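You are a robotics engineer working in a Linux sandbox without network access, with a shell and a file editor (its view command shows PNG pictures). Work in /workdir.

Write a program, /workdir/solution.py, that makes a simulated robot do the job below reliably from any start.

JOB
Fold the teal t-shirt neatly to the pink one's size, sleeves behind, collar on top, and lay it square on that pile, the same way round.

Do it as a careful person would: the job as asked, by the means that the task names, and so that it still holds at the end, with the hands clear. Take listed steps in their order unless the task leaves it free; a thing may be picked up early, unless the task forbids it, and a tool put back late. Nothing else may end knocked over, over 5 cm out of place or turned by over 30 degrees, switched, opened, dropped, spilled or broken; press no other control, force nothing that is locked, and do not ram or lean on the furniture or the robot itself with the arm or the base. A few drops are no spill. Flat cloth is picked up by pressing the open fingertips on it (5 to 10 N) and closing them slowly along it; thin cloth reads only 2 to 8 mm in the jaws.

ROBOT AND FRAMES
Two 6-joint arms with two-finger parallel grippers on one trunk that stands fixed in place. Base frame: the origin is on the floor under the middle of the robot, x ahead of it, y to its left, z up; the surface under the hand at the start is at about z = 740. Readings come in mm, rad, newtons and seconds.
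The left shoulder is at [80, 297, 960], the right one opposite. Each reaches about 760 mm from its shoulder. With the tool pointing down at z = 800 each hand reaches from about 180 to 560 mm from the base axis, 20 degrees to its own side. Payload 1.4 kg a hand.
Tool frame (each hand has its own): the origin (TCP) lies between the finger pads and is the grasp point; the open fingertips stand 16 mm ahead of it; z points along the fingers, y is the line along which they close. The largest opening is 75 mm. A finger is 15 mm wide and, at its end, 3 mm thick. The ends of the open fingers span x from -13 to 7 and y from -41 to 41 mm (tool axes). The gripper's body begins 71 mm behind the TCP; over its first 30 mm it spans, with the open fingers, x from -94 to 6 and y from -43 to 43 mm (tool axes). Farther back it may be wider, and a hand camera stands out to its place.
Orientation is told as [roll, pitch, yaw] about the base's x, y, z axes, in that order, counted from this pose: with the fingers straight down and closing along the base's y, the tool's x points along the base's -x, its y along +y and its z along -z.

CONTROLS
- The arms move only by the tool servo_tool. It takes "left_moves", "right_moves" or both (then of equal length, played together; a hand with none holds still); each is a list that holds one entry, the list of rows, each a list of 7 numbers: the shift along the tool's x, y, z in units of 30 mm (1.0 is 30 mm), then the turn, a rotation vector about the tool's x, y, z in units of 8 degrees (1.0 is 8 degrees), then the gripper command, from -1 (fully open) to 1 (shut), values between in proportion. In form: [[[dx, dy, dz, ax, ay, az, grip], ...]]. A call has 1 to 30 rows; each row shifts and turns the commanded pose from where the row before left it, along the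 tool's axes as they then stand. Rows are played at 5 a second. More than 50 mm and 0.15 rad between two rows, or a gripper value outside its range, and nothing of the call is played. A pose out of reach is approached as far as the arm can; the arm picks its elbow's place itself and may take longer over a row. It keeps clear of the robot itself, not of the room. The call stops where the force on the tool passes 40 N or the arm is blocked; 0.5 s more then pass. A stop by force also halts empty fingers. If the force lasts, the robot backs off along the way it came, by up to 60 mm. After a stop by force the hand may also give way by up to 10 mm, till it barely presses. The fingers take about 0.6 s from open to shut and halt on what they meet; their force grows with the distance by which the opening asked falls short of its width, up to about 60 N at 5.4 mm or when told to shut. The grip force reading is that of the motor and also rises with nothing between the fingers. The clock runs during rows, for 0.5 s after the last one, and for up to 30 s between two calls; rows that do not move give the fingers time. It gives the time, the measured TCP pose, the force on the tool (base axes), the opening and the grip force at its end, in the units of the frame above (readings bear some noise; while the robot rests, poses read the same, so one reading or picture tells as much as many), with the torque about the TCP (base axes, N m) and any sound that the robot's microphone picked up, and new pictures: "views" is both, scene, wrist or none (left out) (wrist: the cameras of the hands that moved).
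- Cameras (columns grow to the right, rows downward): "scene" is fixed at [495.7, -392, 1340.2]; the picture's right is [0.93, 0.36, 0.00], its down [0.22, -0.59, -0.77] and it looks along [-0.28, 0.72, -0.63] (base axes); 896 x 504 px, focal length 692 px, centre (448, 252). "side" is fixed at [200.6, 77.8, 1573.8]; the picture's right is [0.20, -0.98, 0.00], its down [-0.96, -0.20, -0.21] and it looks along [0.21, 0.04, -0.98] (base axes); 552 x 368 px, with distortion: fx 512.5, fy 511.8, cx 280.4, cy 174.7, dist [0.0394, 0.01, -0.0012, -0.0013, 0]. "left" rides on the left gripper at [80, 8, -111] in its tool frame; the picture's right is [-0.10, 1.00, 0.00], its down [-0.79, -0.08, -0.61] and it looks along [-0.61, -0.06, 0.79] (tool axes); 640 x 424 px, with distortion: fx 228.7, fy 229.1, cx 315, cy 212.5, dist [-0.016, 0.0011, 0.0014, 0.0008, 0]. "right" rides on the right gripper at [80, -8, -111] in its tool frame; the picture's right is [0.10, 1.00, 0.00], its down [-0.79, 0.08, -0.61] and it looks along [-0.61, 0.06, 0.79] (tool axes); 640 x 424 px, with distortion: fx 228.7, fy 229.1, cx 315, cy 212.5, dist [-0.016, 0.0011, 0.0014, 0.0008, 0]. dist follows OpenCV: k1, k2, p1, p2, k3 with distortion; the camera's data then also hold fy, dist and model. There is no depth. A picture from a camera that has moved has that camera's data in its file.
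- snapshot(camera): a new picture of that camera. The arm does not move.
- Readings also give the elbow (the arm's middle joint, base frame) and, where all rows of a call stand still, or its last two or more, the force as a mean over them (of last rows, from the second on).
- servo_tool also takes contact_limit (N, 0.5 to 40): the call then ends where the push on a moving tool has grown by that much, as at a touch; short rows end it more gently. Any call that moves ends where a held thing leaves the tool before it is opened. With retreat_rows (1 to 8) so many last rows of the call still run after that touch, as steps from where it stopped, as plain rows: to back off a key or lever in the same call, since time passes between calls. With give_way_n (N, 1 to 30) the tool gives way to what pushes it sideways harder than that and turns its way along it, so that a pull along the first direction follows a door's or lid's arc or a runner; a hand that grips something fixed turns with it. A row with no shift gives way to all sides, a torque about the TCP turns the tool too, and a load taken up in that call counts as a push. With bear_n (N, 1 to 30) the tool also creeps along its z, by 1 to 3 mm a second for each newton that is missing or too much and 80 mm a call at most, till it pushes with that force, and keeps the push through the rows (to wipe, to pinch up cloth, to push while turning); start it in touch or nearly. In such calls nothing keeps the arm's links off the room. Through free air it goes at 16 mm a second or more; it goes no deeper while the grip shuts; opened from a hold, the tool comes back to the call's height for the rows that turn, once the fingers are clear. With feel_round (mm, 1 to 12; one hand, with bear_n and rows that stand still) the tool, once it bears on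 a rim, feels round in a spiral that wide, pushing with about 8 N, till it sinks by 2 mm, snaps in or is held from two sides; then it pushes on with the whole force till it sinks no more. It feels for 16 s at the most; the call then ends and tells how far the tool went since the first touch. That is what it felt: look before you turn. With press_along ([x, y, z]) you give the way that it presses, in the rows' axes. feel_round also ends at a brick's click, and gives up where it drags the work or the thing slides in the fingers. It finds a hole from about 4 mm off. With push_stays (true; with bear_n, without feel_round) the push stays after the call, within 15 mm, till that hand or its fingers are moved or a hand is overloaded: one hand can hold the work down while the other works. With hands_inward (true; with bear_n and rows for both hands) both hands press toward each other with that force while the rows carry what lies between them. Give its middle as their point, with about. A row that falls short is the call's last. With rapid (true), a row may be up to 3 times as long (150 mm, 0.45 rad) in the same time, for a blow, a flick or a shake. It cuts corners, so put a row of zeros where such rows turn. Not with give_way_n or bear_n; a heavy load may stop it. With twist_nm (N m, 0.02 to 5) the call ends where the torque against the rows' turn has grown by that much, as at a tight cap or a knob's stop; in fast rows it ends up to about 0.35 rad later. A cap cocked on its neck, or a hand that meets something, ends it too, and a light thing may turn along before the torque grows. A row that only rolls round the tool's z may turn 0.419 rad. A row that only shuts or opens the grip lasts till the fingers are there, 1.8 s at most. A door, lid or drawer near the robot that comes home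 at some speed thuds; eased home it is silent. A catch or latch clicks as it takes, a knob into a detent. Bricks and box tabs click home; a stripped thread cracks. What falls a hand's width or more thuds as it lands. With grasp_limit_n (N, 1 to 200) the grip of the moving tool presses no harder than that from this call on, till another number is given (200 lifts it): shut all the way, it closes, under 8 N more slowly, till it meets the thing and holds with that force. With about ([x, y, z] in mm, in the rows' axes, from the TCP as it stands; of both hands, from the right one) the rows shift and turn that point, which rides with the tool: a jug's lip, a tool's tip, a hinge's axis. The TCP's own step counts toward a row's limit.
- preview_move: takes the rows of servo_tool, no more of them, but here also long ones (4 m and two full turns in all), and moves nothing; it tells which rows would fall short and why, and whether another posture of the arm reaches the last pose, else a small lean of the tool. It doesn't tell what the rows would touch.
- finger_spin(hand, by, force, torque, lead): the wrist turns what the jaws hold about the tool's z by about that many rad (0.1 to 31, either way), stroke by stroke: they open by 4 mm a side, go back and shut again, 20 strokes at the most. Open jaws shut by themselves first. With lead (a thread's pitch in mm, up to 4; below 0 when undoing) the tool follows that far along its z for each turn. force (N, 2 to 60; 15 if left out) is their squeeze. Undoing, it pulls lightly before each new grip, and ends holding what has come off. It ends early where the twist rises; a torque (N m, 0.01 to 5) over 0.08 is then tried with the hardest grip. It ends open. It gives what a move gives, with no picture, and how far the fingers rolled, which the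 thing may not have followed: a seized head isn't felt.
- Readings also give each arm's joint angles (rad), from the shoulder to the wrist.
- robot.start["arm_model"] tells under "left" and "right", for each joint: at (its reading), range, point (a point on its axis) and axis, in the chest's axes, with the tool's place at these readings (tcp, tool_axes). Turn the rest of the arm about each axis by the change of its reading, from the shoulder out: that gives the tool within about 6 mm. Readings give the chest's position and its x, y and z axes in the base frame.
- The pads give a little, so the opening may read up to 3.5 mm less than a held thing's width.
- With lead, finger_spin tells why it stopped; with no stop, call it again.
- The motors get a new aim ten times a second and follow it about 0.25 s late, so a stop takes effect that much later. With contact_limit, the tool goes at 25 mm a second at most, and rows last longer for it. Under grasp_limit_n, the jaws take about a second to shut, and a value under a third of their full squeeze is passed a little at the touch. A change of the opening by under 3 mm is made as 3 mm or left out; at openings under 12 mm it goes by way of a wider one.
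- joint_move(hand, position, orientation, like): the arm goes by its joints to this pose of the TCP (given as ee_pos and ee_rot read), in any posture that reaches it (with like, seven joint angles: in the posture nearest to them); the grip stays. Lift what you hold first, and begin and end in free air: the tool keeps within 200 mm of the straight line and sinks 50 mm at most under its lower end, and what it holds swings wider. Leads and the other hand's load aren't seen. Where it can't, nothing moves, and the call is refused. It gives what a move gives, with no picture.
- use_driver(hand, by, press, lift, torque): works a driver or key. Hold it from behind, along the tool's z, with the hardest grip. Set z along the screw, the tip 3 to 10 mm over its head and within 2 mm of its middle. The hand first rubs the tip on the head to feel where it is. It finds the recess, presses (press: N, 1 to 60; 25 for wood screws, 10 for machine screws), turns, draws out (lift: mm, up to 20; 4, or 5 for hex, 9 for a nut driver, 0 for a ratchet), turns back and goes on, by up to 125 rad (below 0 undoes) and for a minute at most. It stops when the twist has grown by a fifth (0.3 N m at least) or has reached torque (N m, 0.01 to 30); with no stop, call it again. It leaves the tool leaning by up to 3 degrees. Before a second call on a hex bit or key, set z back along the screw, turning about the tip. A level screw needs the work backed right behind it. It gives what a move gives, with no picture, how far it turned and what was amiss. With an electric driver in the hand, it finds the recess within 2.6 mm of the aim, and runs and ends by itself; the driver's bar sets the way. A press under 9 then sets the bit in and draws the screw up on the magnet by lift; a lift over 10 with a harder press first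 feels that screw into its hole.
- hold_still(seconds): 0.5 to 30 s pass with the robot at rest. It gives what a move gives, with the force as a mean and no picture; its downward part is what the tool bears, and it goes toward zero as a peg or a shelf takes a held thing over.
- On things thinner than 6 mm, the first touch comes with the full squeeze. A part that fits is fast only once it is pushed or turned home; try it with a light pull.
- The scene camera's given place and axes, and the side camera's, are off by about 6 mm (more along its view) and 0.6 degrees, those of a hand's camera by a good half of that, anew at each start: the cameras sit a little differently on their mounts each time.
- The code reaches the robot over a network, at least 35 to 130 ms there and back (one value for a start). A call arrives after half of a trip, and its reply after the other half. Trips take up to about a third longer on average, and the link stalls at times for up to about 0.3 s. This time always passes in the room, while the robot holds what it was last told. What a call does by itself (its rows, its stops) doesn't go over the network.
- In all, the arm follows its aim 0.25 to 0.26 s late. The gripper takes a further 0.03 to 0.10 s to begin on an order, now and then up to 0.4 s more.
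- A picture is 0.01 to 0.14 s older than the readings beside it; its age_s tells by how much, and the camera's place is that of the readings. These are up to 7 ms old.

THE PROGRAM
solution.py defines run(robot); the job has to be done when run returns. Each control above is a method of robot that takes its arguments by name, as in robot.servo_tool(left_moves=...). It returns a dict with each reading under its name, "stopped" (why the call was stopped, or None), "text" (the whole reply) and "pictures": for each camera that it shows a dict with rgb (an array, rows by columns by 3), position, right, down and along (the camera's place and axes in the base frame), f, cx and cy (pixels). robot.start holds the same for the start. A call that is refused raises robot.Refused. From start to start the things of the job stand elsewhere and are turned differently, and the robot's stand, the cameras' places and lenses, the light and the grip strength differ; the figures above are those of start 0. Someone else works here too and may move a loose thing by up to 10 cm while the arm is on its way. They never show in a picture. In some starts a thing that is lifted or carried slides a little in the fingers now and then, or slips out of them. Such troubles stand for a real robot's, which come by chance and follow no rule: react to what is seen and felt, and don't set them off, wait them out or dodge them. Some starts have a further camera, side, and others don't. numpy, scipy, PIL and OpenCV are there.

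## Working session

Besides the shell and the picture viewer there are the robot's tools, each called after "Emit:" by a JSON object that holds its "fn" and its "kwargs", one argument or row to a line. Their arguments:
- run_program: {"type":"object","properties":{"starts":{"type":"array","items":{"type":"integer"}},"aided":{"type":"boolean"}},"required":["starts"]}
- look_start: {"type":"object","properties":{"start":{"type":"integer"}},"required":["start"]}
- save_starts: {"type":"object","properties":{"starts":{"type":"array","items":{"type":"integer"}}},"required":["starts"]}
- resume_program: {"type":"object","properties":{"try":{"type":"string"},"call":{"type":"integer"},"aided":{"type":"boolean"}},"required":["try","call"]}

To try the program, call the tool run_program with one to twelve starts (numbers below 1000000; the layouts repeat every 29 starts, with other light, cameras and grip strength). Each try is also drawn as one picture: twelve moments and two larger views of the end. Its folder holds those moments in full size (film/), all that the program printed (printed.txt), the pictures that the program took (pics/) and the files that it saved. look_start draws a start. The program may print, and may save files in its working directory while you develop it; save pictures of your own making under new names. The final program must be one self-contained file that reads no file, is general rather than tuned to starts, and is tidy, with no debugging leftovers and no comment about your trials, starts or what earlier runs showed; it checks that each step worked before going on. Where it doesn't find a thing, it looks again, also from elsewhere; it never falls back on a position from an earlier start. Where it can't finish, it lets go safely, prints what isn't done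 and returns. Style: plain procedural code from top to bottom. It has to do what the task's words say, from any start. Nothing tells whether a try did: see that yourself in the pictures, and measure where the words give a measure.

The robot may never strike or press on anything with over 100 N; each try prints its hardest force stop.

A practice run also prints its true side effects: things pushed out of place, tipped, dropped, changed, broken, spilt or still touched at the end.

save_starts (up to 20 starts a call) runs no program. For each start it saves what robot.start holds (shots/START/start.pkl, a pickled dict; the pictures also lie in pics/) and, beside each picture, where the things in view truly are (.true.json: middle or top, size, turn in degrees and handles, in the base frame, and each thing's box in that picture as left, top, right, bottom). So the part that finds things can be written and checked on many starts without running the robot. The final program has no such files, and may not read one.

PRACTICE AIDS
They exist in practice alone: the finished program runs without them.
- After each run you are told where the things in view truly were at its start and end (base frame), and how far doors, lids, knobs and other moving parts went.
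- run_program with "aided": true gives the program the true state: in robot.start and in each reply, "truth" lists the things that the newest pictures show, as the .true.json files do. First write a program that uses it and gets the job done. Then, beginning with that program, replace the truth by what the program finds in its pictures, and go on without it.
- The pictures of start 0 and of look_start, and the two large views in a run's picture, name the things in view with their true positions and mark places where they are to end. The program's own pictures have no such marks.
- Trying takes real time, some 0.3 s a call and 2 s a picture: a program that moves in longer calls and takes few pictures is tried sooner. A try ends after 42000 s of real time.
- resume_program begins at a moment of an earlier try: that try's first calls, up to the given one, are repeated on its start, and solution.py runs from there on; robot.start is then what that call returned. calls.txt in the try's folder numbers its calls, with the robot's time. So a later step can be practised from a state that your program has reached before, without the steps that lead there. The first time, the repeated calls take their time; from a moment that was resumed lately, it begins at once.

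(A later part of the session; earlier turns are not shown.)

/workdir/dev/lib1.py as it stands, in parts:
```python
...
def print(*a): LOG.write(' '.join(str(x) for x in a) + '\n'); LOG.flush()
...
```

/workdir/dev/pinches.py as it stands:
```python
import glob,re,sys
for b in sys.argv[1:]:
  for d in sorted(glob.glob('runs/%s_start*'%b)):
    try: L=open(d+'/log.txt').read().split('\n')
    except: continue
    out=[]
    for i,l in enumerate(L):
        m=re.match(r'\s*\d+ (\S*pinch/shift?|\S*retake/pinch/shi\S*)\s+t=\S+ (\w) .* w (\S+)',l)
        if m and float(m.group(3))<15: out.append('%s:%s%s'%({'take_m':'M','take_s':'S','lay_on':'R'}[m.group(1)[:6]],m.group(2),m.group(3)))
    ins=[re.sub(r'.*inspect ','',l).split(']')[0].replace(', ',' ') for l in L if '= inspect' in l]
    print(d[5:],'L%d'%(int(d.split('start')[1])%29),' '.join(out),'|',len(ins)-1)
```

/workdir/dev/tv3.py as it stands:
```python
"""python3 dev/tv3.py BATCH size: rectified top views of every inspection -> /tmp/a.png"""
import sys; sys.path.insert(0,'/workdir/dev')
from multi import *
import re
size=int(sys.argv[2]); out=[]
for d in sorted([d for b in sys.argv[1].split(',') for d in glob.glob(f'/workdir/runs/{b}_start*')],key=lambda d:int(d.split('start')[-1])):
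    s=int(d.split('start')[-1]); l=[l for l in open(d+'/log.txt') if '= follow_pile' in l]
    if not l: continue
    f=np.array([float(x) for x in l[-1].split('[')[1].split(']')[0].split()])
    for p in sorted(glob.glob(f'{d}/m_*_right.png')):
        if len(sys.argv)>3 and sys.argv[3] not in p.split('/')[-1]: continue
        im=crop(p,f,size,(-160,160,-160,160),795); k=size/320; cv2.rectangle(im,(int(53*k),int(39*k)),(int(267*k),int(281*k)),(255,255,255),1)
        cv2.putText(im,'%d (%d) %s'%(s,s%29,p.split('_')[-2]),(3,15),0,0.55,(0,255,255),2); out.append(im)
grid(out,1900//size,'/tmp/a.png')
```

Emit:
{"fn": "run_program", "kwargs": {
  "starts": [283,298,291,292,323,325],
  "aided": true
}}

```text
start 283: the program ran to its end; ended at 216 s after 134 calls; force stops 0; side effects: none; picture: runs/048_start283/film.png
truly, at the start (base frame, mm): teal t-shirt middle [483.0, 137.0, 742.0], its own corners (two of the hem, then the upper outer ends) [[241.0, 342.0, 742.0], [208.0, -21.0, 743.0], [585.0, -148.0, 742.0], [634.0, 399.0, 742.0]], the middle of its top edge [706.0, 117.0, 742.0], 100% lying open; folded pink t-shirt middle [335.0, -330.0, 771.0], turned -81.0 degrees; folded grey t-shirt middle [335.0, -321.0, 750.0], turned -84.0 degrees
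truly, at the end (base frame, mm): teal t-shirt middle [332.0, -331.0, 793.0], its own corners (two of the hem, then the upper outer ends) [[436.0, -258.0, 783.0], [458.0, -357.0, 783.0], [342.0, -288.0, 782.0], [377.0, -326.0, 786.0]], the middle of its top edge [440.0, -302.0, 789.0], 28% lying open; folded pink t-shirt middle [335.0, -330.0, 771.0], turned -81.0 degrees; folded grey t-shirt middle [335.0, -321.0, 750.0], turned -84.0 degrees
truly, parts that move: white card box inner wall turns from 90 (shut) to 0 (open) degrees: 0 at the start, 0 to 0 on the way, 0 at the end; white card box wall top turns from 90 (shut) to 0 (open) degrees: 0 at the start, 0 to 0 on the way, 0 at the end; white card box front wall turns from 90 (shut) to 0 (open) degrees: -0 at the start, -0 to -0 on the way, -0 at the end; white card box left front ear turns from 90 (shut) to 0 (open) degrees: 0 at the start, 0 to 0 on the way, 0 at the end; white card box left side turns from 90 (shut) to 0 (open) degrees: 0 at the start, 0 to 0 on the way, 0 at the end; white card box left back ear turns from 90 (shut) to 0 (open) degrees: 0 at the start, 0 to 0 on the way, 0 at the end; white card box back wall turns from 90 (shut) to 0 (open) degrees: -0 at the start, -0 to -0 on the way, -0 at the end; white card box right front ear turns from 90 (shut) to 0 (open) degrees: 0 at the start, 0 to 0 on the way, 0 at the end
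Its far, left, near and right edges lie 16, 2, -6 and 4 mm beyond those of the pink shirt.
Its far, left, near and right edges lie 12, 0, 0 and -2 mm beyond those of the pink shirt.
Its far, left, near and right edges lie 12, 4, -1 and 2 mm beyond those of the pink shirt.
Done: the teal t-shirt lies folded on the pile.

start 298: the program ran to its end; ended at 173 s after 110 calls; force stops 0; side effects: none; picture: runs/048_start298/film.png
truly, at the start (base frame, mm): teal t-shirt middle [506.0, 202.0, 742.0], its own corners (two of the hem, then the upper outer ends) [[248.0, 386.0, 742.0], [245.0, 22.0, 743.0], [630.0, -74.0, 743.0], [635.0, 475.0, 743.0]], the middle of its top edge [730.0, 200.0, 742.0], 100% lying open; folded pink t-shirt middle [404.0, -269.0, 771.0], turned -92.0 degrees; folded grey t-shirt middle [401.0, -268.0, 750.0], turned -94.0 degrees; white card box inner wall middle [363.0, -438.0, 741.0], turned to 0.0 degrees (shut 90.0, open 0.0)
truly, at the end (base frame, mm): teal t-shirt middle [388.0, -262.0, 793.0], its own corners (two of the hem, then the upper outer ends) [[489.0, -210.0, 783.0], [497.0, -266.0, 783.0], [411.0, -201.0, 782.0], [425.0, -278.0, 794.0]], the middle of its top edge [513.0, -270.0, 796.0], 29% lying open; folded pink t-shirt middle [404.0, -269.0, 771.0], turned -92.0 degrees; folded grey t-shirt middle [401.0, -268.0, 750.0], turned -94.0 degrees; white card box inner wall middle [363.0, -438.0, 741.0], turned to 0.0 degrees (shut 90.0, open 0.0)
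truly, parts that move: white card box inner wall turns from 90 (shut) to 0 (open) degrees: 0 at the start, 0 to 0 on the way, 0 at the end; white card box right front ear turns from 90 (shut) to 0 (open) degrees: 0 at the start, 0 to 0 on the way, 0 at the end; white card box wall top turns from 90 (shut) to 0 (open) degrees: 0 at the start, 0 to 0 on the way, 0 at the end; white card box front wall turns from 90 (shut) to 0 (open) degrees: -0 at the start, -0 to -0 on the way, -0 at the end; white card box right side turns from 90 (shut) to 0 (open) degrees: 0 at the start, 0 to 0 on the way, 0 at the end; white card box left front ear turns from 90 (shut) to 0 (open) degrees: 0 at the start, 0 to 0 on the way, 0 at the end; white card box left side turns from 90 (shut) to 0 (open) degrees: 0 at the start, 0 to 0 on the way, 0 at the end; white card box back wall turns from 90 (shut) to 0 (open) degrees: -0 at the start, -0 to -0 on the way, -0 at the end
Its far, left, near and right edges lie 13, 5, 11 and -9 mm beyond those of the pink shirt.
Its far, left, near and right edges lie 13, 9, 10 and -5 mm beyond those of the pink shirt.
Done: the teal t-shirt lies folded on the pile.

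start 291: the program ran to its end; ended at 244 s after 135 calls; force stops 0; side effects: none; picture: runs/048_start291/film.png
truly, at the start (base frame, mm): teal t-shirt middle [432.0, 127.0, 742.0], its own corners (two of the hem, then the upper outer ends) [[169.0, 304.0, 742.0], [176.0, -61.0, 743.0], [565.0, -145.0, 743.0], [553.0, 404.0, 743.0]], the middle of its top edge [656.0, 132.0, 742.0], 100% lying open; folded pink t-shirt middle [324.0, -346.0, 771.0], turned -90.0 degrees; folded grey t-shirt middle [321.0, -343.0, 750.0], turned -92.0 degrees
truly, at the end (base frame, mm): teal t-shirt middle [316.0, -336.0, 793.0], its own corners (two of the hem, then the upper outer ends) [[416.0, -279.0, 783.0], [442.0, -382.0, 783.0], [333.0, -291.0, 782.0], [359.0, -310.0, 784.0]], the middle of its top edge [432.0, -326.0, 788.0], 29% lying open; folded pink t-shirt middle [324.0, -346.0, 771.0], turned -90.0 degrees; folded grey t-shirt middle [321.0, -343.0, 750.0], turned -92.0 degrees
truly, parts that move: white card box inner wall turns from 90 (shut) to 0 (open) degrees: 0 at the start, 0 to 0 on the way, 0 at the end; white card box wall top turns from 90 (shut) to 0 (open) degrees: 0 at the start, 0 to 0 on the way, 0 at the end; white card box front wall turns from 90 (shut) to 0 (open) degrees: -0 at the start, -0 to -0 on the way, -0 at the end; white card box left front ear turns from 90 (shut) to 0 (open) degrees: 0 at the start, 0 to 0 on the way, 0 at the end; white card box left side turns from 90 (shut) to 0 (open) degrees: 0 at the start, 0 to 0 on the way, 0 at the end; white card box back wall turns from 90 (shut) to 0 (open) degrees: -0 at the start, -0 to -0 on the way, -0 at the end; white card box left back ear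 turns from 90 (shut) to 0 (open) degrees: 0 at the start, 0 to 0 on the way, 0 at the end; white card box right front ear turns from 90 (shut) to 0 (open) degrees: 0 at the start, 0 to 0 on the way, 0 at the end
Its far, left, near and right edges lie 6, 1, 1 and 11 mm beyond those of the pink shirt.
Its far, left, near and right edges lie 14, 7, 6 and -7 mm beyond those of the pink shirt.
Its far, left, near and right edges lie 14, 22, 8 and -3 mm beyond those of the pink shirt.
Done: the teal t-shirt lies folded on the pile.

start 292: the program ran to its end; ended at 184 s after 110 calls; force stops 0; side effects: none; picture: runs/048_start292/film.png
truly, at the start (base frame, mm): teal t-shirt middle [475.0, 139.0, 742.0], its own corners (two of the hem, then the upper outer ends) [[227.0, 337.0, 742.0], [205.0, -27.0, 743.0], [585.0, -142.0, 743.0], [618.0, 405.0, 743.0]], the middle of its top edge [699.0, 125.0, 742.0], 100% lying open; folded pink t-shirt middle [348.0, -340.0, 771.0], turned -86.0 degrees; folded grey t-shirt middle [348.0, -334.0, 750.0], turned -88.0 degrees
truly, at the end (base frame, mm): teal t-shirt middle [344.0, -337.0, 795.0], its own corners (two of the hem, then the upper outer ends) [[432.0, -265.0, 783.0], [465.0, -360.0, 783.0], [365.0, -289.0, 782.0], [380.0, -326.0, 789.0]], the middle of its top edge [456.0, -323.0, 789.0], 28% lying open; folded pink t-shirt middle [348.0, -340.0, 771.0], turned -86.0 degrees; folded grey t-shirt middle [348.0, -334.0, 750.0], turned -88.0 degrees
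truly, parts that move: white card box inner wall turns from 90 (shut) to 0 (open) degrees: 0 at the start, 0 to 0 on the way, 0 at the end; white card box wall top turns from 90 (shut) to 0 (open) degrees: 0 at the start, 0 to 0 on the way, 0 at the end; white card box front wall turns from 90 (shut) to 0 (open) degrees: -0 at the start, -0 to -0 on the way, -0 at the end; white card box left front ear turns from 90 (shut) to 0 (open) degrees: 0 at the start, 0 to 0 on the way, 0 at the end; white card box left side turns from 90 (shut) to 0 (open) degrees: 0 at the start, 0 to 0 on the way, 0 at the end; white card box back wall turns from 90 (shut) to 0 (open) degrees: -0 at the start, -0 to -0 on the way, -0 at the end; white card box left back ear turns from 90 (shut) to 0 (open) degrees: 0 at the start, 0 to 0 on the way, 0 at the end; white card box right front ear turns from 90 (shut) to 0 (open) degrees: 0 at the start, 0 to 0 on the way, 0 at the end
Its far, left, near and right edges lie 16, -1, -3 and -7 mm beyond those of the pink shirt.
Its far, left, near and right edges lie 16, 2, -3 and -3 mm beyond those of the pink shirt.
Done: the teal t-shirt lies folded on the pile.

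start 323: the program ran to its end; ended at 184 s after 110 calls; force stops 0; side effects: none; picture: runs/048_start323/film.png
truly, at the start (base frame, mm): teal t-shirt middle [441.0, 136.0, 742.0], its own corners (two of the hem, then the upper outer ends) [[180.0, 316.0, 742.0], [183.0, -49.0, 743.0], [571.0, -137.0, 742.0], [565.0, 412.0, 742.0]], the middle of its top edge [665.0, 138.0, 742.0], 100% lying open; folded pink t-shirt middle [391.0, -301.0, 771.0], turned -97.0 degrees; folded grey t-shirt middle [389.0, -304.0, 750.0], turned -100.0 degrees
truly, at the end (base frame, mm): teal t-shirt middle [381.0, -300.0, 793.0], its own corners (two of the hem, then the upper outer ends) [[501.0, -262.0, 783.0], [497.0, -340.0, 784.0], [380.0, -254.0, 782.0], [415.0, -297.0, 783.0]], the middle of its top edge [495.0, -320.0, 791.0], 29% lying open; folded pink t-shirt middle [391.0, -301.0, 771.0], turned -97.0 degrees; folded grey t-shirt middle [389.0, -304.0, 750.0], turned -100.0 degrees
truly, parts that move: white card box inner wall turns from 90 (shut) to 0 (open) degrees: 0 at the start, 0 to 0 on the way, 0 at the end; white card box wall top turns from 90 (shut) to 0 (open) degrees: 0 at the start, 0 to 0 on the way, 0 at the end; white card box right front ear turns from 90 (shut) to 0 (open) degrees: 0 at the start, 0 to 0 on the way, 0 at the end; white card box front wall turns from 90 (shut) to 0 (open) degrees: -0 at the start, -0 to -0 on the way, -0 at the end; white card box left front ear turns from 90 (shut) to 0 (open) degrees: 0 at the start, 0 to 0 on the way, 0 at the end; white card box right side turns from 90 (shut) to 0 (open) degrees: 0 at the start, 0 to 0 on the way, 0 at the end; white card box left side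 turns from 90 (shut) to 0 (open) degrees: 0 at the start, 0 to 0 on the way, 0 at the end; white card box right back ear turns from 90 (shut) to 0 (open) degrees: 0 at the start, 0 to 0 on the way, 0 at the end
Its far, left, near and right edges lie 4, 4, 0 and 1 mm beyond those of the pink shirt.
Its far, left, near and right edges lie 4, 8, 0 and 3 mm beyond those of the pink shirt.
Done: the teal t-shirt lies folded on the pile.

start 325: the program ran to its end; ended at 304 s after 173 calls; force stops 0; side effects: none; picture: runs/048_start325/film.png
truly, at the start (base frame, mm): teal t-shirt middle [450.0, 137.0, 742.0], its own corners (two of the hem, then the upper outer ends) [[205.0, 338.0, 742.0], [178.0, -26.0, 743.0], [556.0, -146.0, 743.0], [597.0, 401.0, 743.0]], the middle of its top edge [673.0, 121.0, 742.0], 100% lying open; folded pink t-shirt middle [360.0, -296.0, 771.0], turned -100.0 degrees; folded grey t-shirt middle [358.0, -299.0, 750.0], turned -102.0 degrees
truly, at the end (base frame, mm): teal t-shirt middle [349.0, -297.0, 793.0], its own corners (two of the hem, then the upper outer ends) [[468.0, -243.0, 783.0], [444.0, -300.0, 783.0], [353.0, -236.0, 782.0], [417.0, -293.0, 783.0]], the middle of its top edge [468.0, -323.0, 787.0], 28% lying open; folded pink t-shirt middle [360.0, -295.0, 771.0], turned -100.0 degrees; folded grey t-shirt middle [358.0, -299.0, 750.0], turned -102.0 degrees
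truly, parts that move: white card box inner wall turns from 90 (shut) to 0 (open) degrees: 0 at the start, 0 to 0 on the way, 0 at the end; white card box wall top turns from 90 (shut) to 0 (open) degrees: 0 at the start, 0 to 0 on the way, 0 at the end; white card box right front ear turns from 90 (shut) to 0 (open) degrees: 0 at the start, 0 to 0 on the way, 0 at the end; white card box front wall turns from 90 (shut) to 0 (open) degrees: -0 at the start, -0 to -0 on the way, -0 at the end; white card box left front ear turns from 90 (shut) to 0 (open) degrees: 0 at the start, 0 to 0 on the way, 0 at the end; white card box right side turns from 90 (shut) to 0 (open) degrees: 0 at the start, 0 to 0 on the way, 0 at the end; white card box left side turns from 90 (shut) to 0 (open) degrees: 0 at the start, 0 to 0 on the way, 0 at the end; white card box back wall turns from 90 (shut) to 0 (open) degrees: -0 at the start, -0 to -0 on the way, -0 at the end
Its far, left, near and right edges lie -4, 9, -1 and -12 mm beyond those of the pink shirt.
Its far, left, near and right edges lie 1, 10, -1 and -10 mm beyond those of the pink shirt.
Its far, left, near and right edges lie 1, 11, 1 and -8 mm beyond those of the pink shirt.
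Its far, left, near and right edges lie 7, 8, 5 and 1 mm beyond those of the pink shirt.
Done: the teal t-shirt lies folded on the pile.
```

```bash
cd /workdir; python3 dev/pinches.py 048; for s in 283 298 291 292 323 325; do echo == $s; grep "= inspect\|find_pile {\|follow_pile (\|follow_pile \[\|= take_side\|find_halved (\|widest" runs/048_start$s/log.txt | sed 's/np.float64//g; s/array//g' | cut -c1-150; done
python3 - <<'E'
import cv2,glob,numpy as np
rows=[]
for s in (283,298,291,292,323,325):
    fs=[f for f in sorted(glob.glob('runs/048_start%d/m_*.png'%s))][:6]
    ims=[]
    for f in fs:
        im=cv2.imread(f)[90:290,200:430]; im=cv2.resize(im,(322,280)); cv2.putText(im,'%d %s'%(s,f.split('/')[-1][5:-4]),(5,20),0,0.6,(0,255,255),2); ims.append(im)
    rows.append(np.hstack(ims))
cv2.imwrite('/tmp/a.png',np.vstack(rows))
E
```

```text
048_start283 L22 M:l3.1 M:r3.4 S:l5.2 S:r4.8 R:r5.7 | 2
048_start291 L1 M:l3.2 M:r3.2 S:l4.3 S:r4.3 R:r6.3 | 2
048_start292 L2 M:l3.7 M:r3.3 S:l3.5 S:r5.1 | 1
048_start298 L8 M:l3.2 M:r2.9 S:l4.3 S:r4.7 | 1
048_start323 L4 M:l3.4 M:r3.6 S:l4.8 S:r5.0 | 1
048_start325 L6 M:l3.6 M:r3.3 S:l5.1 S:r5.1 R:r6.0 R:r6.6 R:r4.2 | 3
== 283
  = find_pile {'frame': ([ 335.3, -340.4,   10.4]), 'length': (236.48053769539672), 'width': (213.4094562917167)} 
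  = follow_pile [ 335.3 -340.4   10.4] 
  = find_halved (([292.5, -18.6,   2.3]), ([514.8,  -3.1,   4. ])) 
  = take_side ({'left': (-108.18947636614541), 'right': (79.59220877013325)}, (3.704150859540407)) 
  = widest_swing -59.0 [-30, -30, -30, -30, -30, -22, -24, -10, -8] draw () trim [0.4 0.  0. ]
  = follow_pile [ 335.3 -340.4   10.4] 
  = widest_swing -59.0 [-30, -30, -30, -30, -30, -22, -24, -10, -8] draw (0,) trim [0.4 0.  0. ]
  = inspect i1 [0.07, 0.65, 0.42, 0.37, 0.09, 1.19] [-19.2   4.2   2.5]
  = widest_swing -55.0 [-30, -30, -30, -30, -30, -24, -26, -12, -8] draw (32,) trim [ -5.1 -22.  -10.5]
  = inspect i2 [0.2, 0.49, 0.46, 0.19, 0.04, 0.15] [-0.7 -3.7  2.1]
  = inspect end [0.23, 0.48, 0.38, 0.22, 0.14, 0.19] [-1.3 -0.6  5.7]
== 298
  = find_pile {'frame': ([ 398.3, -265.3,    0.9]), 'length': (233.78100976151646), 'width': (208.10080981767481)} 
  = follow_pile [ 398.3 -265.3    0.9] 
  = find_halved (([282.8,  22.4,  -0.4]), ([514.9,  30.1,   2. ])) 
  = take_side ({'left': (-115.92050033733676), 'right': (87.47948456926218)}, (4.1974515269970185)) 
  = widest_swing -87.0 [-30, -30, -30, -30, -30, -16, -18, 0, 0] draw () trim [1.4 0.  0. ]
  = follow_pile [ 398.3 -265.3    0.9] 
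  = widest_swing -87.0 [-30, -30, -30, -30, -30, -16, -18, 0, 0] draw (0,) trim [1.4 0.  0. ]
  = inspect i1 [0.74, 0.52, 0.28, 0.23, 0.11, 0.11] [ 11.2 -11.1  -4.3]
  = inspect end [0.81, 0.53, 0.22, 0.11, 0.17, 0.17] [ 9.4 -7.1 -0.5]
== 291
  = find_pile {'frame': ([ 323.1, -352.7,    2.6]), 'length': (236.3129074457613), 'width': (214.3221084919048)} 
  = follow_pile [ 323.1 -352.7    2.6] 
  = find_halved (([293.6, -18.8,   2.2]), ([519. ,  -7.1,   3. ])) 
  = take_side ({'left': (-109.77988775144614), 'right': (80.9912614334295)}, (2.6627342514151287)) 
  = widest_swing -55.0 [-30, -30, -30, -30, -30, -18, -20, -6, 0] draw () trim [-1.7  0.   0. ]
  = follow_pile [ 323.1 -352.7    2.6] 
  = widest_swing -55.0 [-30, -30, -30, -30, -30, -18, -20, -6, 0] draw (0,) trim [-1.7  0.   0. ]
  = inspect i1 [0.2, 0.46, 0.47, 0.47, 0.04, 1.06] [-1.7 11.5  2.4]
  = widest_swing -59.0 [-30, -30, -30, -30, -30, -16, -18, -4, 0] draw (32,) trim [  3.3 -22.  -10.4]
  = inspect i2 [0.55, 0.58, 0.53, 0.22, 0.08, 0.1] [ 4.2 -7.8 -9.5]
  = inspect end [0.47, 0.9, 0.66, 0.31, 0.13, 0.13] [ 2.2 -3.3 -7.3]
== 292
  = find_pile {'frame': ([ 346.9, -350.1,    5.8]), 'length': (237.1082975499938), 'width': (213.34002429727167)} 
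  = follow_pile [ 346.9 -350.1    5.8] 
  = find_halved (([294.5, -15.1,  -0.5]), ([519. ,  -7.4,   2. ])) 
  = take_side ({'left': (-108.92733203396483), 'right': (80.55738458028998)}, (4.613182026361393)) 
  = widest_swing -59.0 [-30, -30, -30, -30, -30, -14, -18, -4, 0] draw () trim [2.2 0.  0. ]
  = follow_pile [ 346.9 -350.1    5.8] 
  = widest_swing -59.0 [-30, -30, -30, -30, -30, -14, -18, -4, 0] draw (0,) trim [2.2 0.  0. ]
  = inspect i1 [0.48, 0.65, 0.5, 0.26, 0.3, 0.11] [-12.7  -7.8  -7.2]
  = inspect end [0.18, 0.65, 0.38, 0.21, 0.1, 0.11] [-11.1  -3.9  -2. ]
== 323
  = find_pile {'frame': ([ 384.9, -306.1,   -5.7]), 'length': (237.8399485860504), 'width': (211.34353047471458)} 
  = follow_pile [ 384.9 -306.1   -5.7] 
  = find_halved (([292.1,  -2. ,   0.3]), ([513. ,  -2.1,   0. ])) 
  = take_side ({'left': (-102.49700062472945), 'right': (78.55952530568587)}, (1.4854330467902432)) 
  = widest_swing -87.0 [-22, -24, -28, -30, -24, -6, -8, 0, 0] draw () trim [-4.  0.  0.]
  = follow_pile [ 384.9 -306.1   -5.7] 
  = widest_swing -87.0 [-22, -24, -28, -30, -24, -6, -8, 0, 0] draw (0,) trim [-4.  0.  0.]
  = inspect i1 [0.12, 0.19, 0.16, 0.13, 0.38, 0.3] [0.  1.8 3.8]
  = inspect end [0.34, 0.33, 0.16, 0.09, 0.37, 0.33] [-0.6  3.5  3.8]
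== 325
  = find_pile {'frame': ([ 354. , -308.2,   -9. ]), 'length': (237.66550158252429), 'width': (213.35821688572008)} 
  = follow_pile [ 354.  -308.2   -9. ] 
  = find_halved (([298.4,  -5.4,   2.2]), ([516.7,  10. ,   4. ])) 
  = take_side ({'left': (-101.14908486835803), 'right': (77.61677253394602)}, (4.088606607197071)) 
  = widest_swing -87.0 [-24, -26, -28, -30, -26, -10, -12, 0, 0] draw () trim [1.2 0.  0. ]
  = follow_pile [ 354.  -308.2   -9. ] 
  = widest_swing -87.0 [-24, -26, -28, -30, -26, -10, -12, 0, 0] draw (0,) trim [1.2 0.  0. ]
  = inspect i1 [0.34, 0.5, 0.24, 0.19, 0.01, 1.59] [ -1.3 -18.5  -7.4]
  = widest_swing -88.0 [-26, -28, -30, -30, -26, -8, -10, 0, 0] draw (32,) trim [ 6.4  0.5 -0.6]
  = inspect i2 [0.15, 0.43, 0.33, 0.07, 0.12, 3.15] [ -3.  -10.6  -6.7]
  = widest_swing -80.0 [-26, -28, -30, -30, -24, -10, -10, 0, 0] draw (32,) trim [10.6 -6.8 -1.9]
  = inspect i3 [0.14, 0.46, 0.36, 0.24, 0.14, 3.88] [-1.7 -8.7 -6.8]
  = widest_swing -71.0 [-26, -28, -30, -30, -24, -10, -12, 0, 0] draw (32,) trim [ 15.6 -16.1  -3.1]
  = inspect end [0.21, 0.33, 0.4, 0.34, 0.43, 0.17] [ 5.4  0.2 -6.8]
```

View /tmp/a.png

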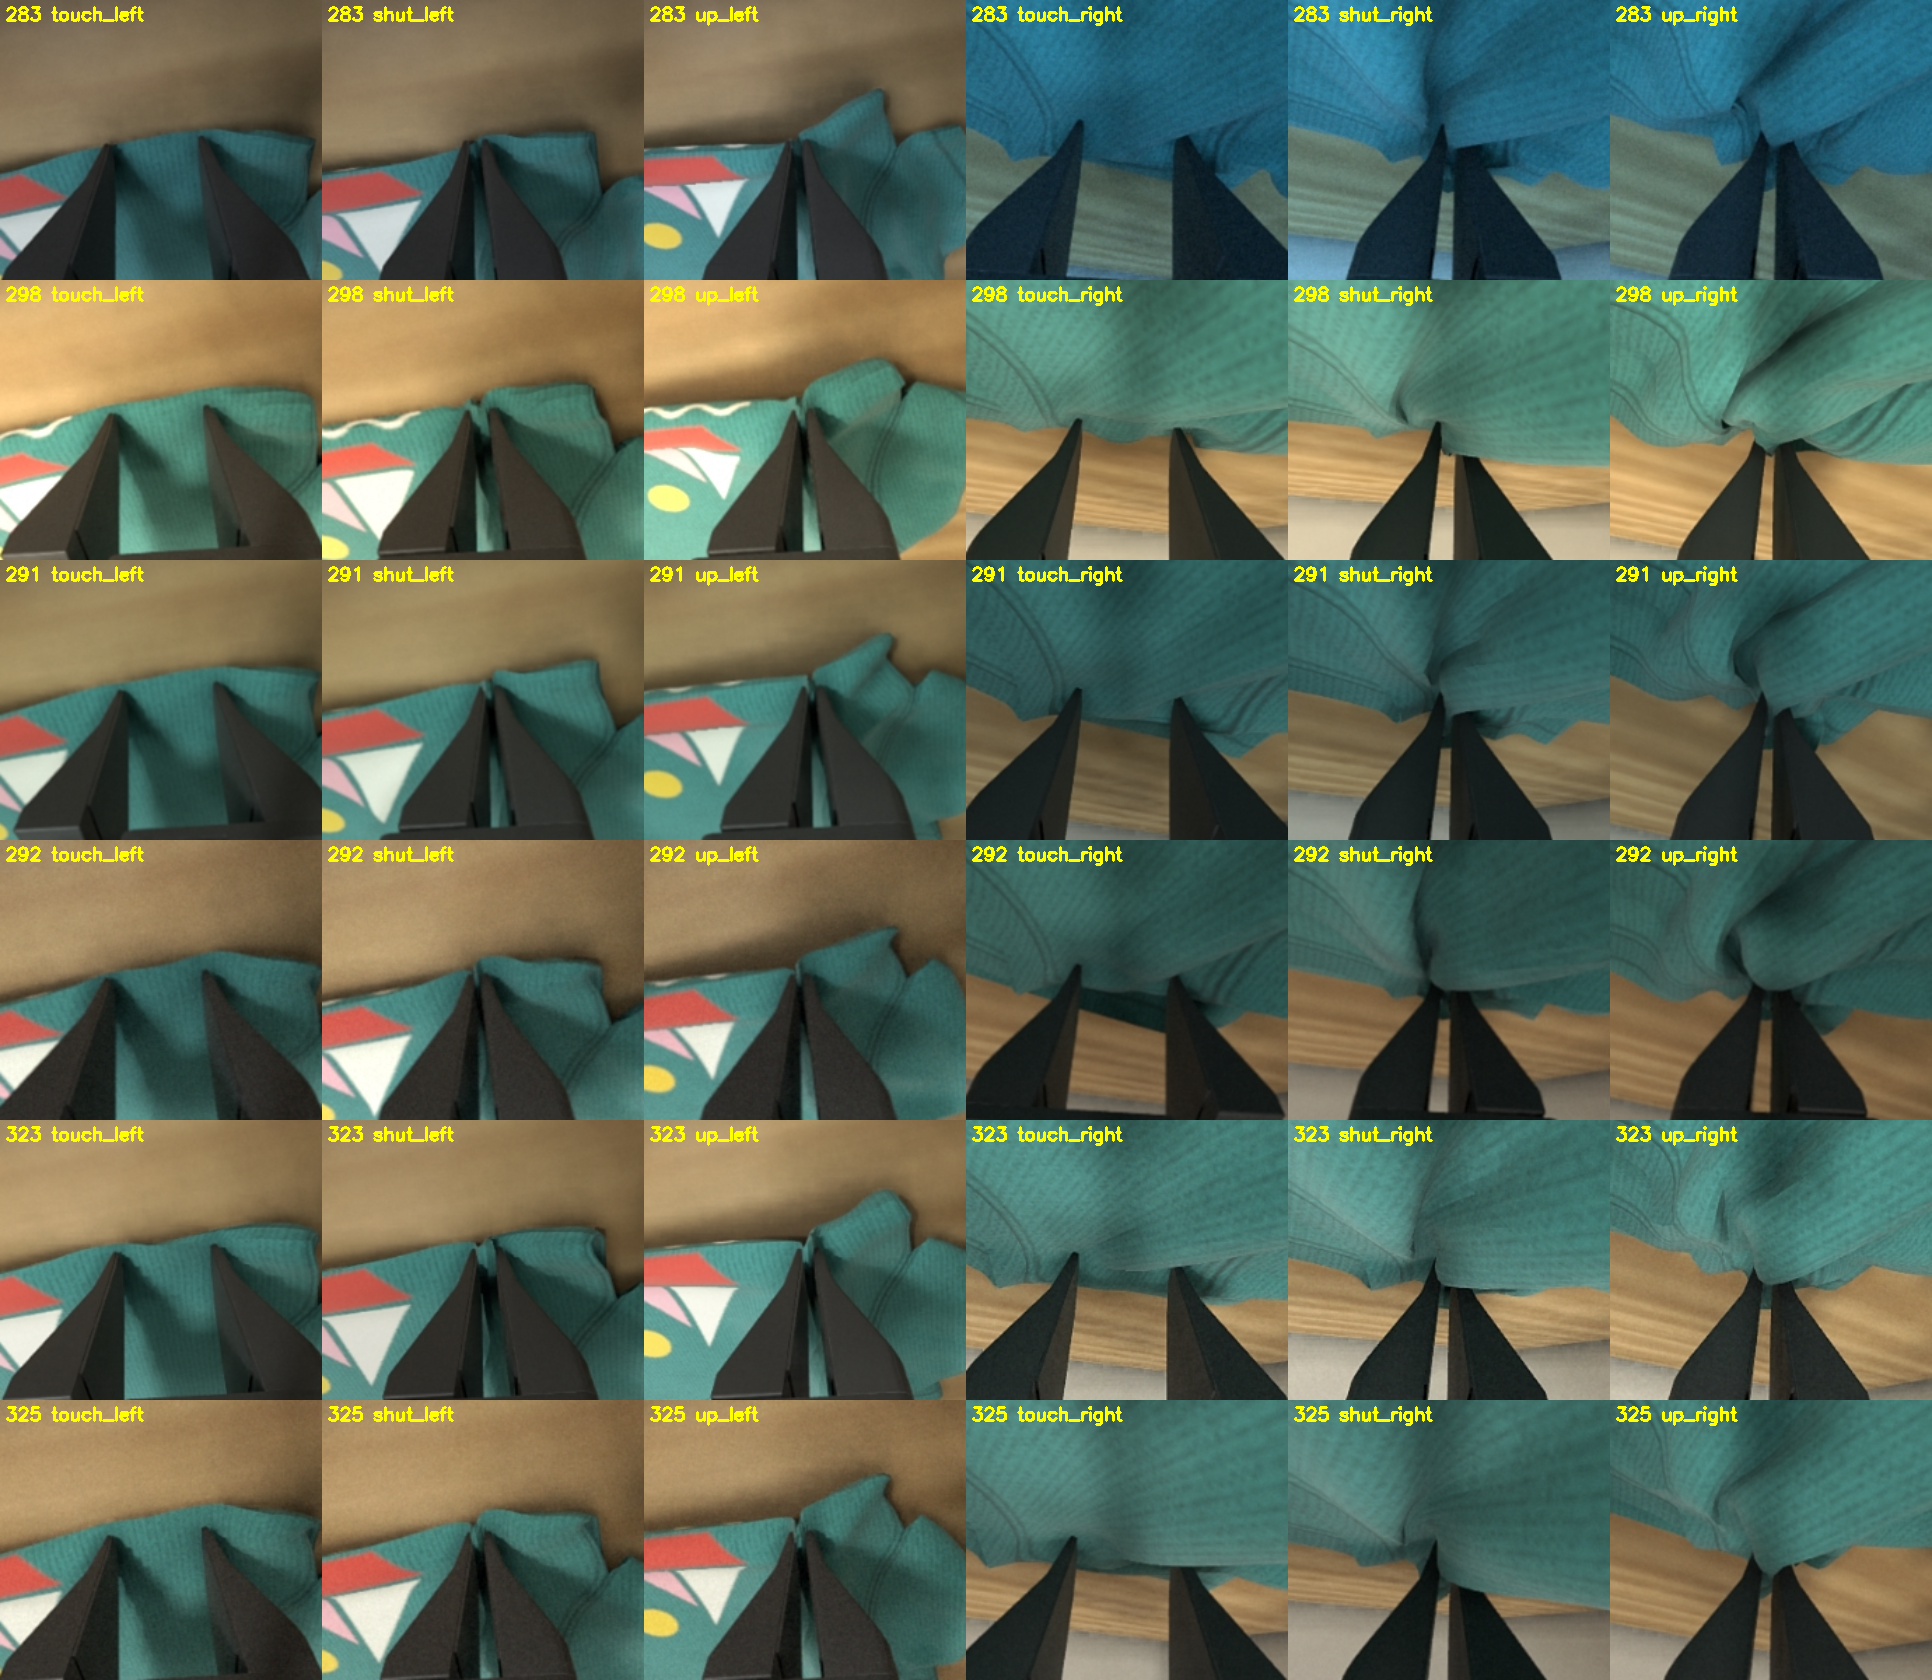

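```bash
cd /workdir; python3 dev/pinches.py $(ls runs | cut -c1-3 | sort -u | awk '$1>=20') > /tmp/p.txt; wc -l /tmp/p.txt; grep -E "S:l[012]\.|S:r[0123]\.|R:r[0123]\." /tmp/p.txt | while read n rest; do echo "$n $rest :: $(tail -2 runs/$n/printed.txt | sed 's/Its far, left, near and right edges lie//; s/mm beyond those of the pink shirt//' | tr '\n' ' ' | cut -c1-110)"; done; python3 - <<'E'
import re,numpy as np
t=open('/tmp/p.txt').read()
for k in ('M:l','M:r','S:l','S:r','R:r'):
    a=np.array([float(x) for x in re.findall(k+r'(\d+\.\d)',t)]); print(k,len(a),np.histogram(a,np.arange(0,8.1,0.5))[0])
E
```

```text
149 /tmp/p.txt
020_start20 L20 M:l3.3 M:r3.3 S:l3.9 S:r3.9 | -1 ::  13, 7, -6 and -8 ; its collar is -3 mm off the middle. Done: the teal t-shirt lies folded on the pile. 
020_start21 L21 M:l3.8 M:r3.8 S:l1.8 S:r4.5 | -1 ::  15, 13, -3 and -18 ; its collar is -10 mm off the middle. Done: the teal t-shirt lies folded on the pile. 
020_start27 L27 M:l3.5 M:r3.1 S:l2.2 S:r5.1 | -1 ::  29, 0, -21 and 0 ; its collar is 6 mm off the middle. Not done: it is not square on the pile. 
020_start32 L3 M:l3.4 M:r3.4 S:l2.5 S:r4.6 | -1 ::  34, 1, -11 and 3 ; its collar is -12 mm off the middle. Not done: it is not square on the pile. 
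020_start44 L15 M:l3.2 M:r3.6 S:l2.9 S:r3.7 | -1 ::  -10, 16, 13 and -1 ; its collar is -14 mm off the middle. Done: the teal t-shirt lies folded on the pile. 
020_start45 L16 M:l3.3 M:r3.7 S:l2.4 S:r4.8 | -1 :: Not done: an arm was stopped: stopped in row 15 (left hand): the arm was blocked (arm near the other arm); the
029_start44 L15 M:l3.2 M:r3.2 S:l3.9 S:r1.4 S:r1.9 S:r2.4 | -1 :: Not done: an arm was stopped: stopped in row 3 (left hand): the arm was blocked (arm near the other arm); the 
030_start27 L27 M:l3.3 M:r3.0 S:l2.1 S:r5.0 | -1 ::  38, 0, -9 and -9 ; its collar is 2 mm off the middle. Not done: it is not of the pink shirt's size; it is not
030_start35 L6 M:l3.3 M:r3.3 S:l2.6 S:r4.8 | -1 ::  22, 1, -1 and 3 ; its collar is -9 mm off the middle. Done: the teal t-shirt lies folded on the pile. 
030_start63 L5 M:l3.9 M:r3.3 S:l2.7 S:r5.7 | -1 ::  10, -1, 0 and 0 ; its collar is -16 mm off the middle. Done: the teal t-shirt lies folded on the pile. 
031_start13 L13 M:l3.6 M:r3.4 S:l2.7 S:r5.4 | -1 ::  -1, 6, 12 and 10 ; its collar is -15 mm off the middle. Done: the teal t-shirt lies folded on the pile. 
031_start67 L9 M:l3.2 M:r4.0 S:l3.0 S:r3.8 | -1 ::  17, 9, 18 and 9 ; its collar is -9 mm off the middle. Not done: it is not of the pink shirt's size. 
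032_start100 L13 M:l4.0 M:r3.2 S:l2.8 S:r3.0 S:r5.6 R:r5.6 | 2 ::  22, 13, -4 and -11 ; its collar is 20 mm off the middle. Done: the teal t-shirt lies folded on the pile. 
032_start106 L19 M:l3.6 M:r3.2 S:l4.4 S:r3.8 R:r4.0 | 2 ::  14, 19, 9 and 17 ; its collar is 14 mm off the middle. Not done: it is not of the pink shirt's size. 
032_start109 L22 M:l3.6 M:r3.3 S:l4.5 S:r3.9 R:r5.7 | 2 ::  17, 14, -6 and 4 ; its collar is 2 mm off the middle. Done: the teal t-shirt lies folded on the pile. 
032_start88 L1 M:l3.6 M:r3.6 S:l4.5 S:r3.9 R:r4.2 | 2 ::  21, 0, 16 and 25 ; its collar is 36 mm off the middle. Not done: it is not of the pink shirt's size; it does 
033_start117 L1 M:l3.2 M:r3.8 S:l3.1 S:r3.9 R:r4.2 R:r4.5 | 2 ::  1, 5, 13 and 3 ; its collar is -18 mm off the middle. Done: the teal t-shirt lies folded on the pile. 
033_start123 L7 M:l3.4 M:r3.5 S:l3.0 S:r2.3 S:r4.5 R:r6.6 R:r6.8 | 2 ::  9, 20, 3 and 13 ; its collar is 0 mm off the middle. Not done: it is not of the pink shirt's size. 
033_start129 L13 M:l3.4 M:r4.1 S:l3.8 S:r2.9 S:r3.1 S:r4.8 R:r4.1 R:r6.0 | 2 ::  -8, 12, 5 and 17 ; its collar is -18 mm off the middle. Not done: it is not of the pink shirt's size; it has 
033_start133 L17 M:l3.3 M:r4.0 S:l2.6 S:r5.9 | 1 ::  2, 20, 3 and -6 ; its collar is -11 mm off the middle. Done: the teal t-shirt lies folded on the pile. 
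035_start147 L2 M:l3.4 M:r3.4 S:l0.0 S:l0.0 S:l1.7 S:r4.8 R:r4.9 R:r6.3 | 2 ::  23, 4, -3 and -18 . Done: the teal t-shirt lies folded on the pile. 
035_start156 L11 M:l3.4 M:r3.4 S:l2.2 S:r4.3 | 1 ::  22, 10, 0 and -4 . Done: the teal t-shirt lies folded on the pile. 
035_start157 L12 M:l3.2 M:r3.7 S:l2.6 S:r4.9 | 1 ::  12, 11, 0 and 6 . Done: the teal t-shirt lies folded on the pile. 
040_start215 L12 M:l3.4 M:r3.6 S:l4.5 S:r3.9 | 1 ::  3, 13, 2 and 19 . Not done: it is not of the pink shirt's size. 
041_start251 L19 M:l4.0 M:r3.2 S:l0.0 S:l1.8 S:l3.2 S:r5.4 | 1 ::  14, -2, -3 and -1 . Done: the teal t-shirt lies folded on the pile. 
043_start274 L13 M:l2.9 M:r3.2 S:l2.9 S:r5.0 | 1 ::  17, 3, 0 and -3 . Done: the teal t-shirt lies folded on the pile. 
M:l 128 [ 0  0  0  0  0  2 86 32  8  0  0  0  0  0  0  0]
M:r 128 [ 0  0  0  0  1  3 86 31  6  1  0  0  0  0  0  0]
S:l 132 [ 3  0  0  3  4  9 25 23 27 19 15  3  1  0  0  0]
S:r 134 [ 0  0  1  1  2  1  2  8 15 29 57 14  2  1  1  0]
R:r 44 [0 0 0 0 0 0 0 0 5 9 6 7 9 7 1 0]
```

```bash
cd /workdir; for d in runs/04[0-8]_start*; do [ -f $d/log.txt ] || continue; n=$(grep -c "= inspect" $d/log.txt); [ $n -gt 2 ] || continue; echo "== ${d#runs/} L$(( ${d##*start} % 29 ))"; grep "= inspect\|widest" $d/log.txt | tail -n +2 | sed 's/= widest_swing \([-0-9.]*\) \[.*\] draw/  swing \1 draw/; s/= inspect//' | paste - - | cut -c1-150; done; python3 dev/tv3.py 048 316 > /dev/null
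```

```text
== 040_start204 L1
  = widest_swing -59.0 [-30, -30, -30, -30, -30, -14, -16, -2, 0] trim [1.3 0.  0. ]	   i1 [0.46, 0.51, 0.4, 0.18, 0.1, 2.12] [ -6.7 -10.4 -10.9]
  = widest_swing -58.0 [-30, -30, -30, -30, -30, -16, -18, -2, 0] trim [-2.8  5.4  5.9]	   i2 [0.84, 0.61, 0.51, 0.45, 0.15, 0.29] [-2.5 15.3  5. ]
   end [1.16, 0.69, 0.45, 0.33, 0.07, 0.2] [-2.8 17.3  8.9]	
== 040_start209 L6
  = widest_swing -87.0 [-30, -30, -30, -30, -28, -12, -12, 0, 0] trim [-2.  0.  0.]	   i1 [0.27, 0.26, 0.3, 0.27, 0.04, 3.17] [-9.6  0.1 -2.6]
  = widest_swing -82.0 [-30, -30, -30, -30, -28, -14, -16, 0, 0] trim [-7.8 -5.1 -2.4]	   i2 [0.77, 0.62, 0.43, 0.29, 0.17, 0.14] [ 0.  15.4  7.6]
   end [0.75, 0.56, 0.38, 0.25, 0.16, 0.12] [ 1.6 13.9  7.6]	
== 041_start233 L1
    swing -59.0 draw (0,) trim [7.7 0.  0. ]	   i1 [0.24, 0.53, 0.43, 0.21, 0.04, 1.95] [-4.5  8.7  2.6]
    swing -63.0 draw (32,) trim [ 11.  -22.  -10.6]	   i2 [0.15, 0.37, 0.33, 0.28, 0.04, 1.04] [-4.3  7.8  2.8]
    swing -65.0 draw (32,) trim [ 14.4 -22.  -21.4]	   i3 [0.18, 0.35, 0.41, 0.41, 0.29, 0.88] [ 1.6  4.  -3.4]
   end [0.35, 0.41, 0.48, 0.42, 0.32, 0.16] [-2.7 10.1  0.8]	
== 041_start238 L6
    swing -87.0 draw (0,) trim [2.5 0.  0. ]	   i1 [0.45, 0.37, 0.21, 0.16, 0.01, 2.89] [  5.  -10.9  -4.2]
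    swing -80.0 draw (32,) trim [11.5 -7.1 -3.8]	   i2 [0.56, 0.81, 0.46, 0.51, 0.3, 4.04] [-2.9 20.3 11.4]
    swing -65.0 draw (32,) trim [ 15.8 -22.  -22. ]	   i3 [0.18, 0.63, 0.82, 0.89, 0.19, 0.13] [ 1.  14.7 -5. ]
   end [0.54, 0.71, 0.69, 0.63, 0.29, 0.16] [-1.5 16.9  1.3]	
== 041_start254 L22
    swing -61.0 draw (0,) trim [5.3 0.  0. ]	   i1 [0.21, 0.28, 0.26, 0.15, 0.17, 1.17] [-13.    1.5  11.2]
    swing -61.0 draw (32,) trim [  3.5 -19.5 -19.2]	   i2 [0.06, 0.62, 0.62, 0.53, 0.17, 0.39] [-6.  15.5  1.8]
   end [0.15, 0.7, 0.62, 0.58, 0.08, 0.36] [-10.3  17.5   3.8]	
== 041_start259 L27
    swing -75.0 draw (0,) trim [3.3 0.  0. ]	   i1 [0.24, 0.47, 0.59, 0.45, 0.38, 1.2] [ 5.6 11.7 -1. ]
    swing -65.0 draw (32,) trim [ 12.7 -22.   -7. ]	   i2 [0.45, 0.86, 0.4, 0.45, 0.27, 0.17] [ 6.1 20.2 13.1]
   end [0.59, 0.87, 0.39, 0.43, 0.26, 0.16] [ 3.9 21.7 14.9]	
== 043_start267 L6
    swing -87.0 draw (0,) trim [2.8 0.  0. ]	   i1 [0.18, 0.06, 0.23, 0.1, 0.15, 2.5] [-1.6 -6.8  4.9]
    swing -76.0 draw (32,) trim [  7.8 -11.2 -12.9]	   i2 [0.27, 0.37, 0.33, 0.26, 0.18, 0.45] [ 2.9 -5.1 -5. ]
   end [0.18, 0.3, 0.27, 0.17, 0.36, 0.13] [ 3.5 -0.  -1.6]	
== 048_start283 L22
    swing -59.0 draw (0,) trim [0.4 0.  0. ]	   i1 [0.07, 0.65, 0.42, 0.37, 0.09, 1.19] [-19.2   4.2   2.5]
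    swing -55.0 draw (32,) trim [ -5.1 -22.  -10.5]	   i2 [0.2, 0.49, 0.46, 0.19, 0.04, 0.15] [-0.7 -3.7  2.1]
   end [0.23, 0.48, 0.38, 0.22, 0.14, 0.19] [-1.3 -0.6  5.7]	
== 048_start291 L1
    swing -55.0 draw (0,) trim [-1.7  0.   0. ]	   i1 [0.2, 0.46, 0.47, 0.47, 0.04, 1.06] [-1.7 11.5  2.4]
    swing -59.0 draw (32,) trim [  3.3 -22.  -10.4]	   i2 [0.55, 0.58, 0.53, 0.22, 0.08, 0.1] [ 4.2 -7.8 -9.5]
   end [0.47, 0.9, 0.66, 0.31, 0.13, 0.13] [ 2.2 -3.3 -7.3]	
== 048_start325 L6
    swing -87.0 draw (0,) trim [1.2 0.  0. ]	   i1 [0.34, 0.5, 0.24, 0.19, 0.01, 1.59] [ -1.3 -18.5  -7.4]
    swing -88.0 draw (32,) trim [ 6.4  0.5 -0.6]	   i2 [0.15, 0.43, 0.33, 0.07, 0.12, 3.15] [ -3.  -10.6  -6.7]
    swing -80.0 draw (32,) trim [10.6 -6.8 -1.9]	   i3 [0.14, 0.46, 0.36, 0.24, 0.14, 3.88] [-1.7 -8.7 -6.8]
    swing -71.0 draw (32,) trim [ 15.6 -16.1  -3.1]	   end [0.21, 0.33, 0.4, 0.34, 0.43, 0.17] [ 5.4  0.2 -6.8]Traceback (most recent call last):
  File "/workdir/dev/tv3.py", line 12, in <module>
    im=crop(p,f,size,(-160,160,-160,160),795); k=size/320; cv2.rectangle(im,(int(53*k),int(39*k)),(int(267*k),int(281*k)),(255,255,255),1)
  File "/workdir/dev/multi.py", line 6, in crop
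    c=mload(p); a=np.radians(f[2]); U,V=np.meshgrid(np.linspace(box[1],box[0],size),np.linspace(box[3],box[2],size),indexing='ij')
  File "/workdir/dev/multi.py", line 4, in mload
    c=pickle.load(open(p[:-4]+'.pkl','rb')); c={k:(np.array(v) if isinstance(v,list) else v) for k,v in c.items()}; c['rgb']=cv2.imread(p)[...,::-1]; return c
      ^^^^^^
NameError: name 'pickle' is not defined. Did you forget to import 'pickle'?
```

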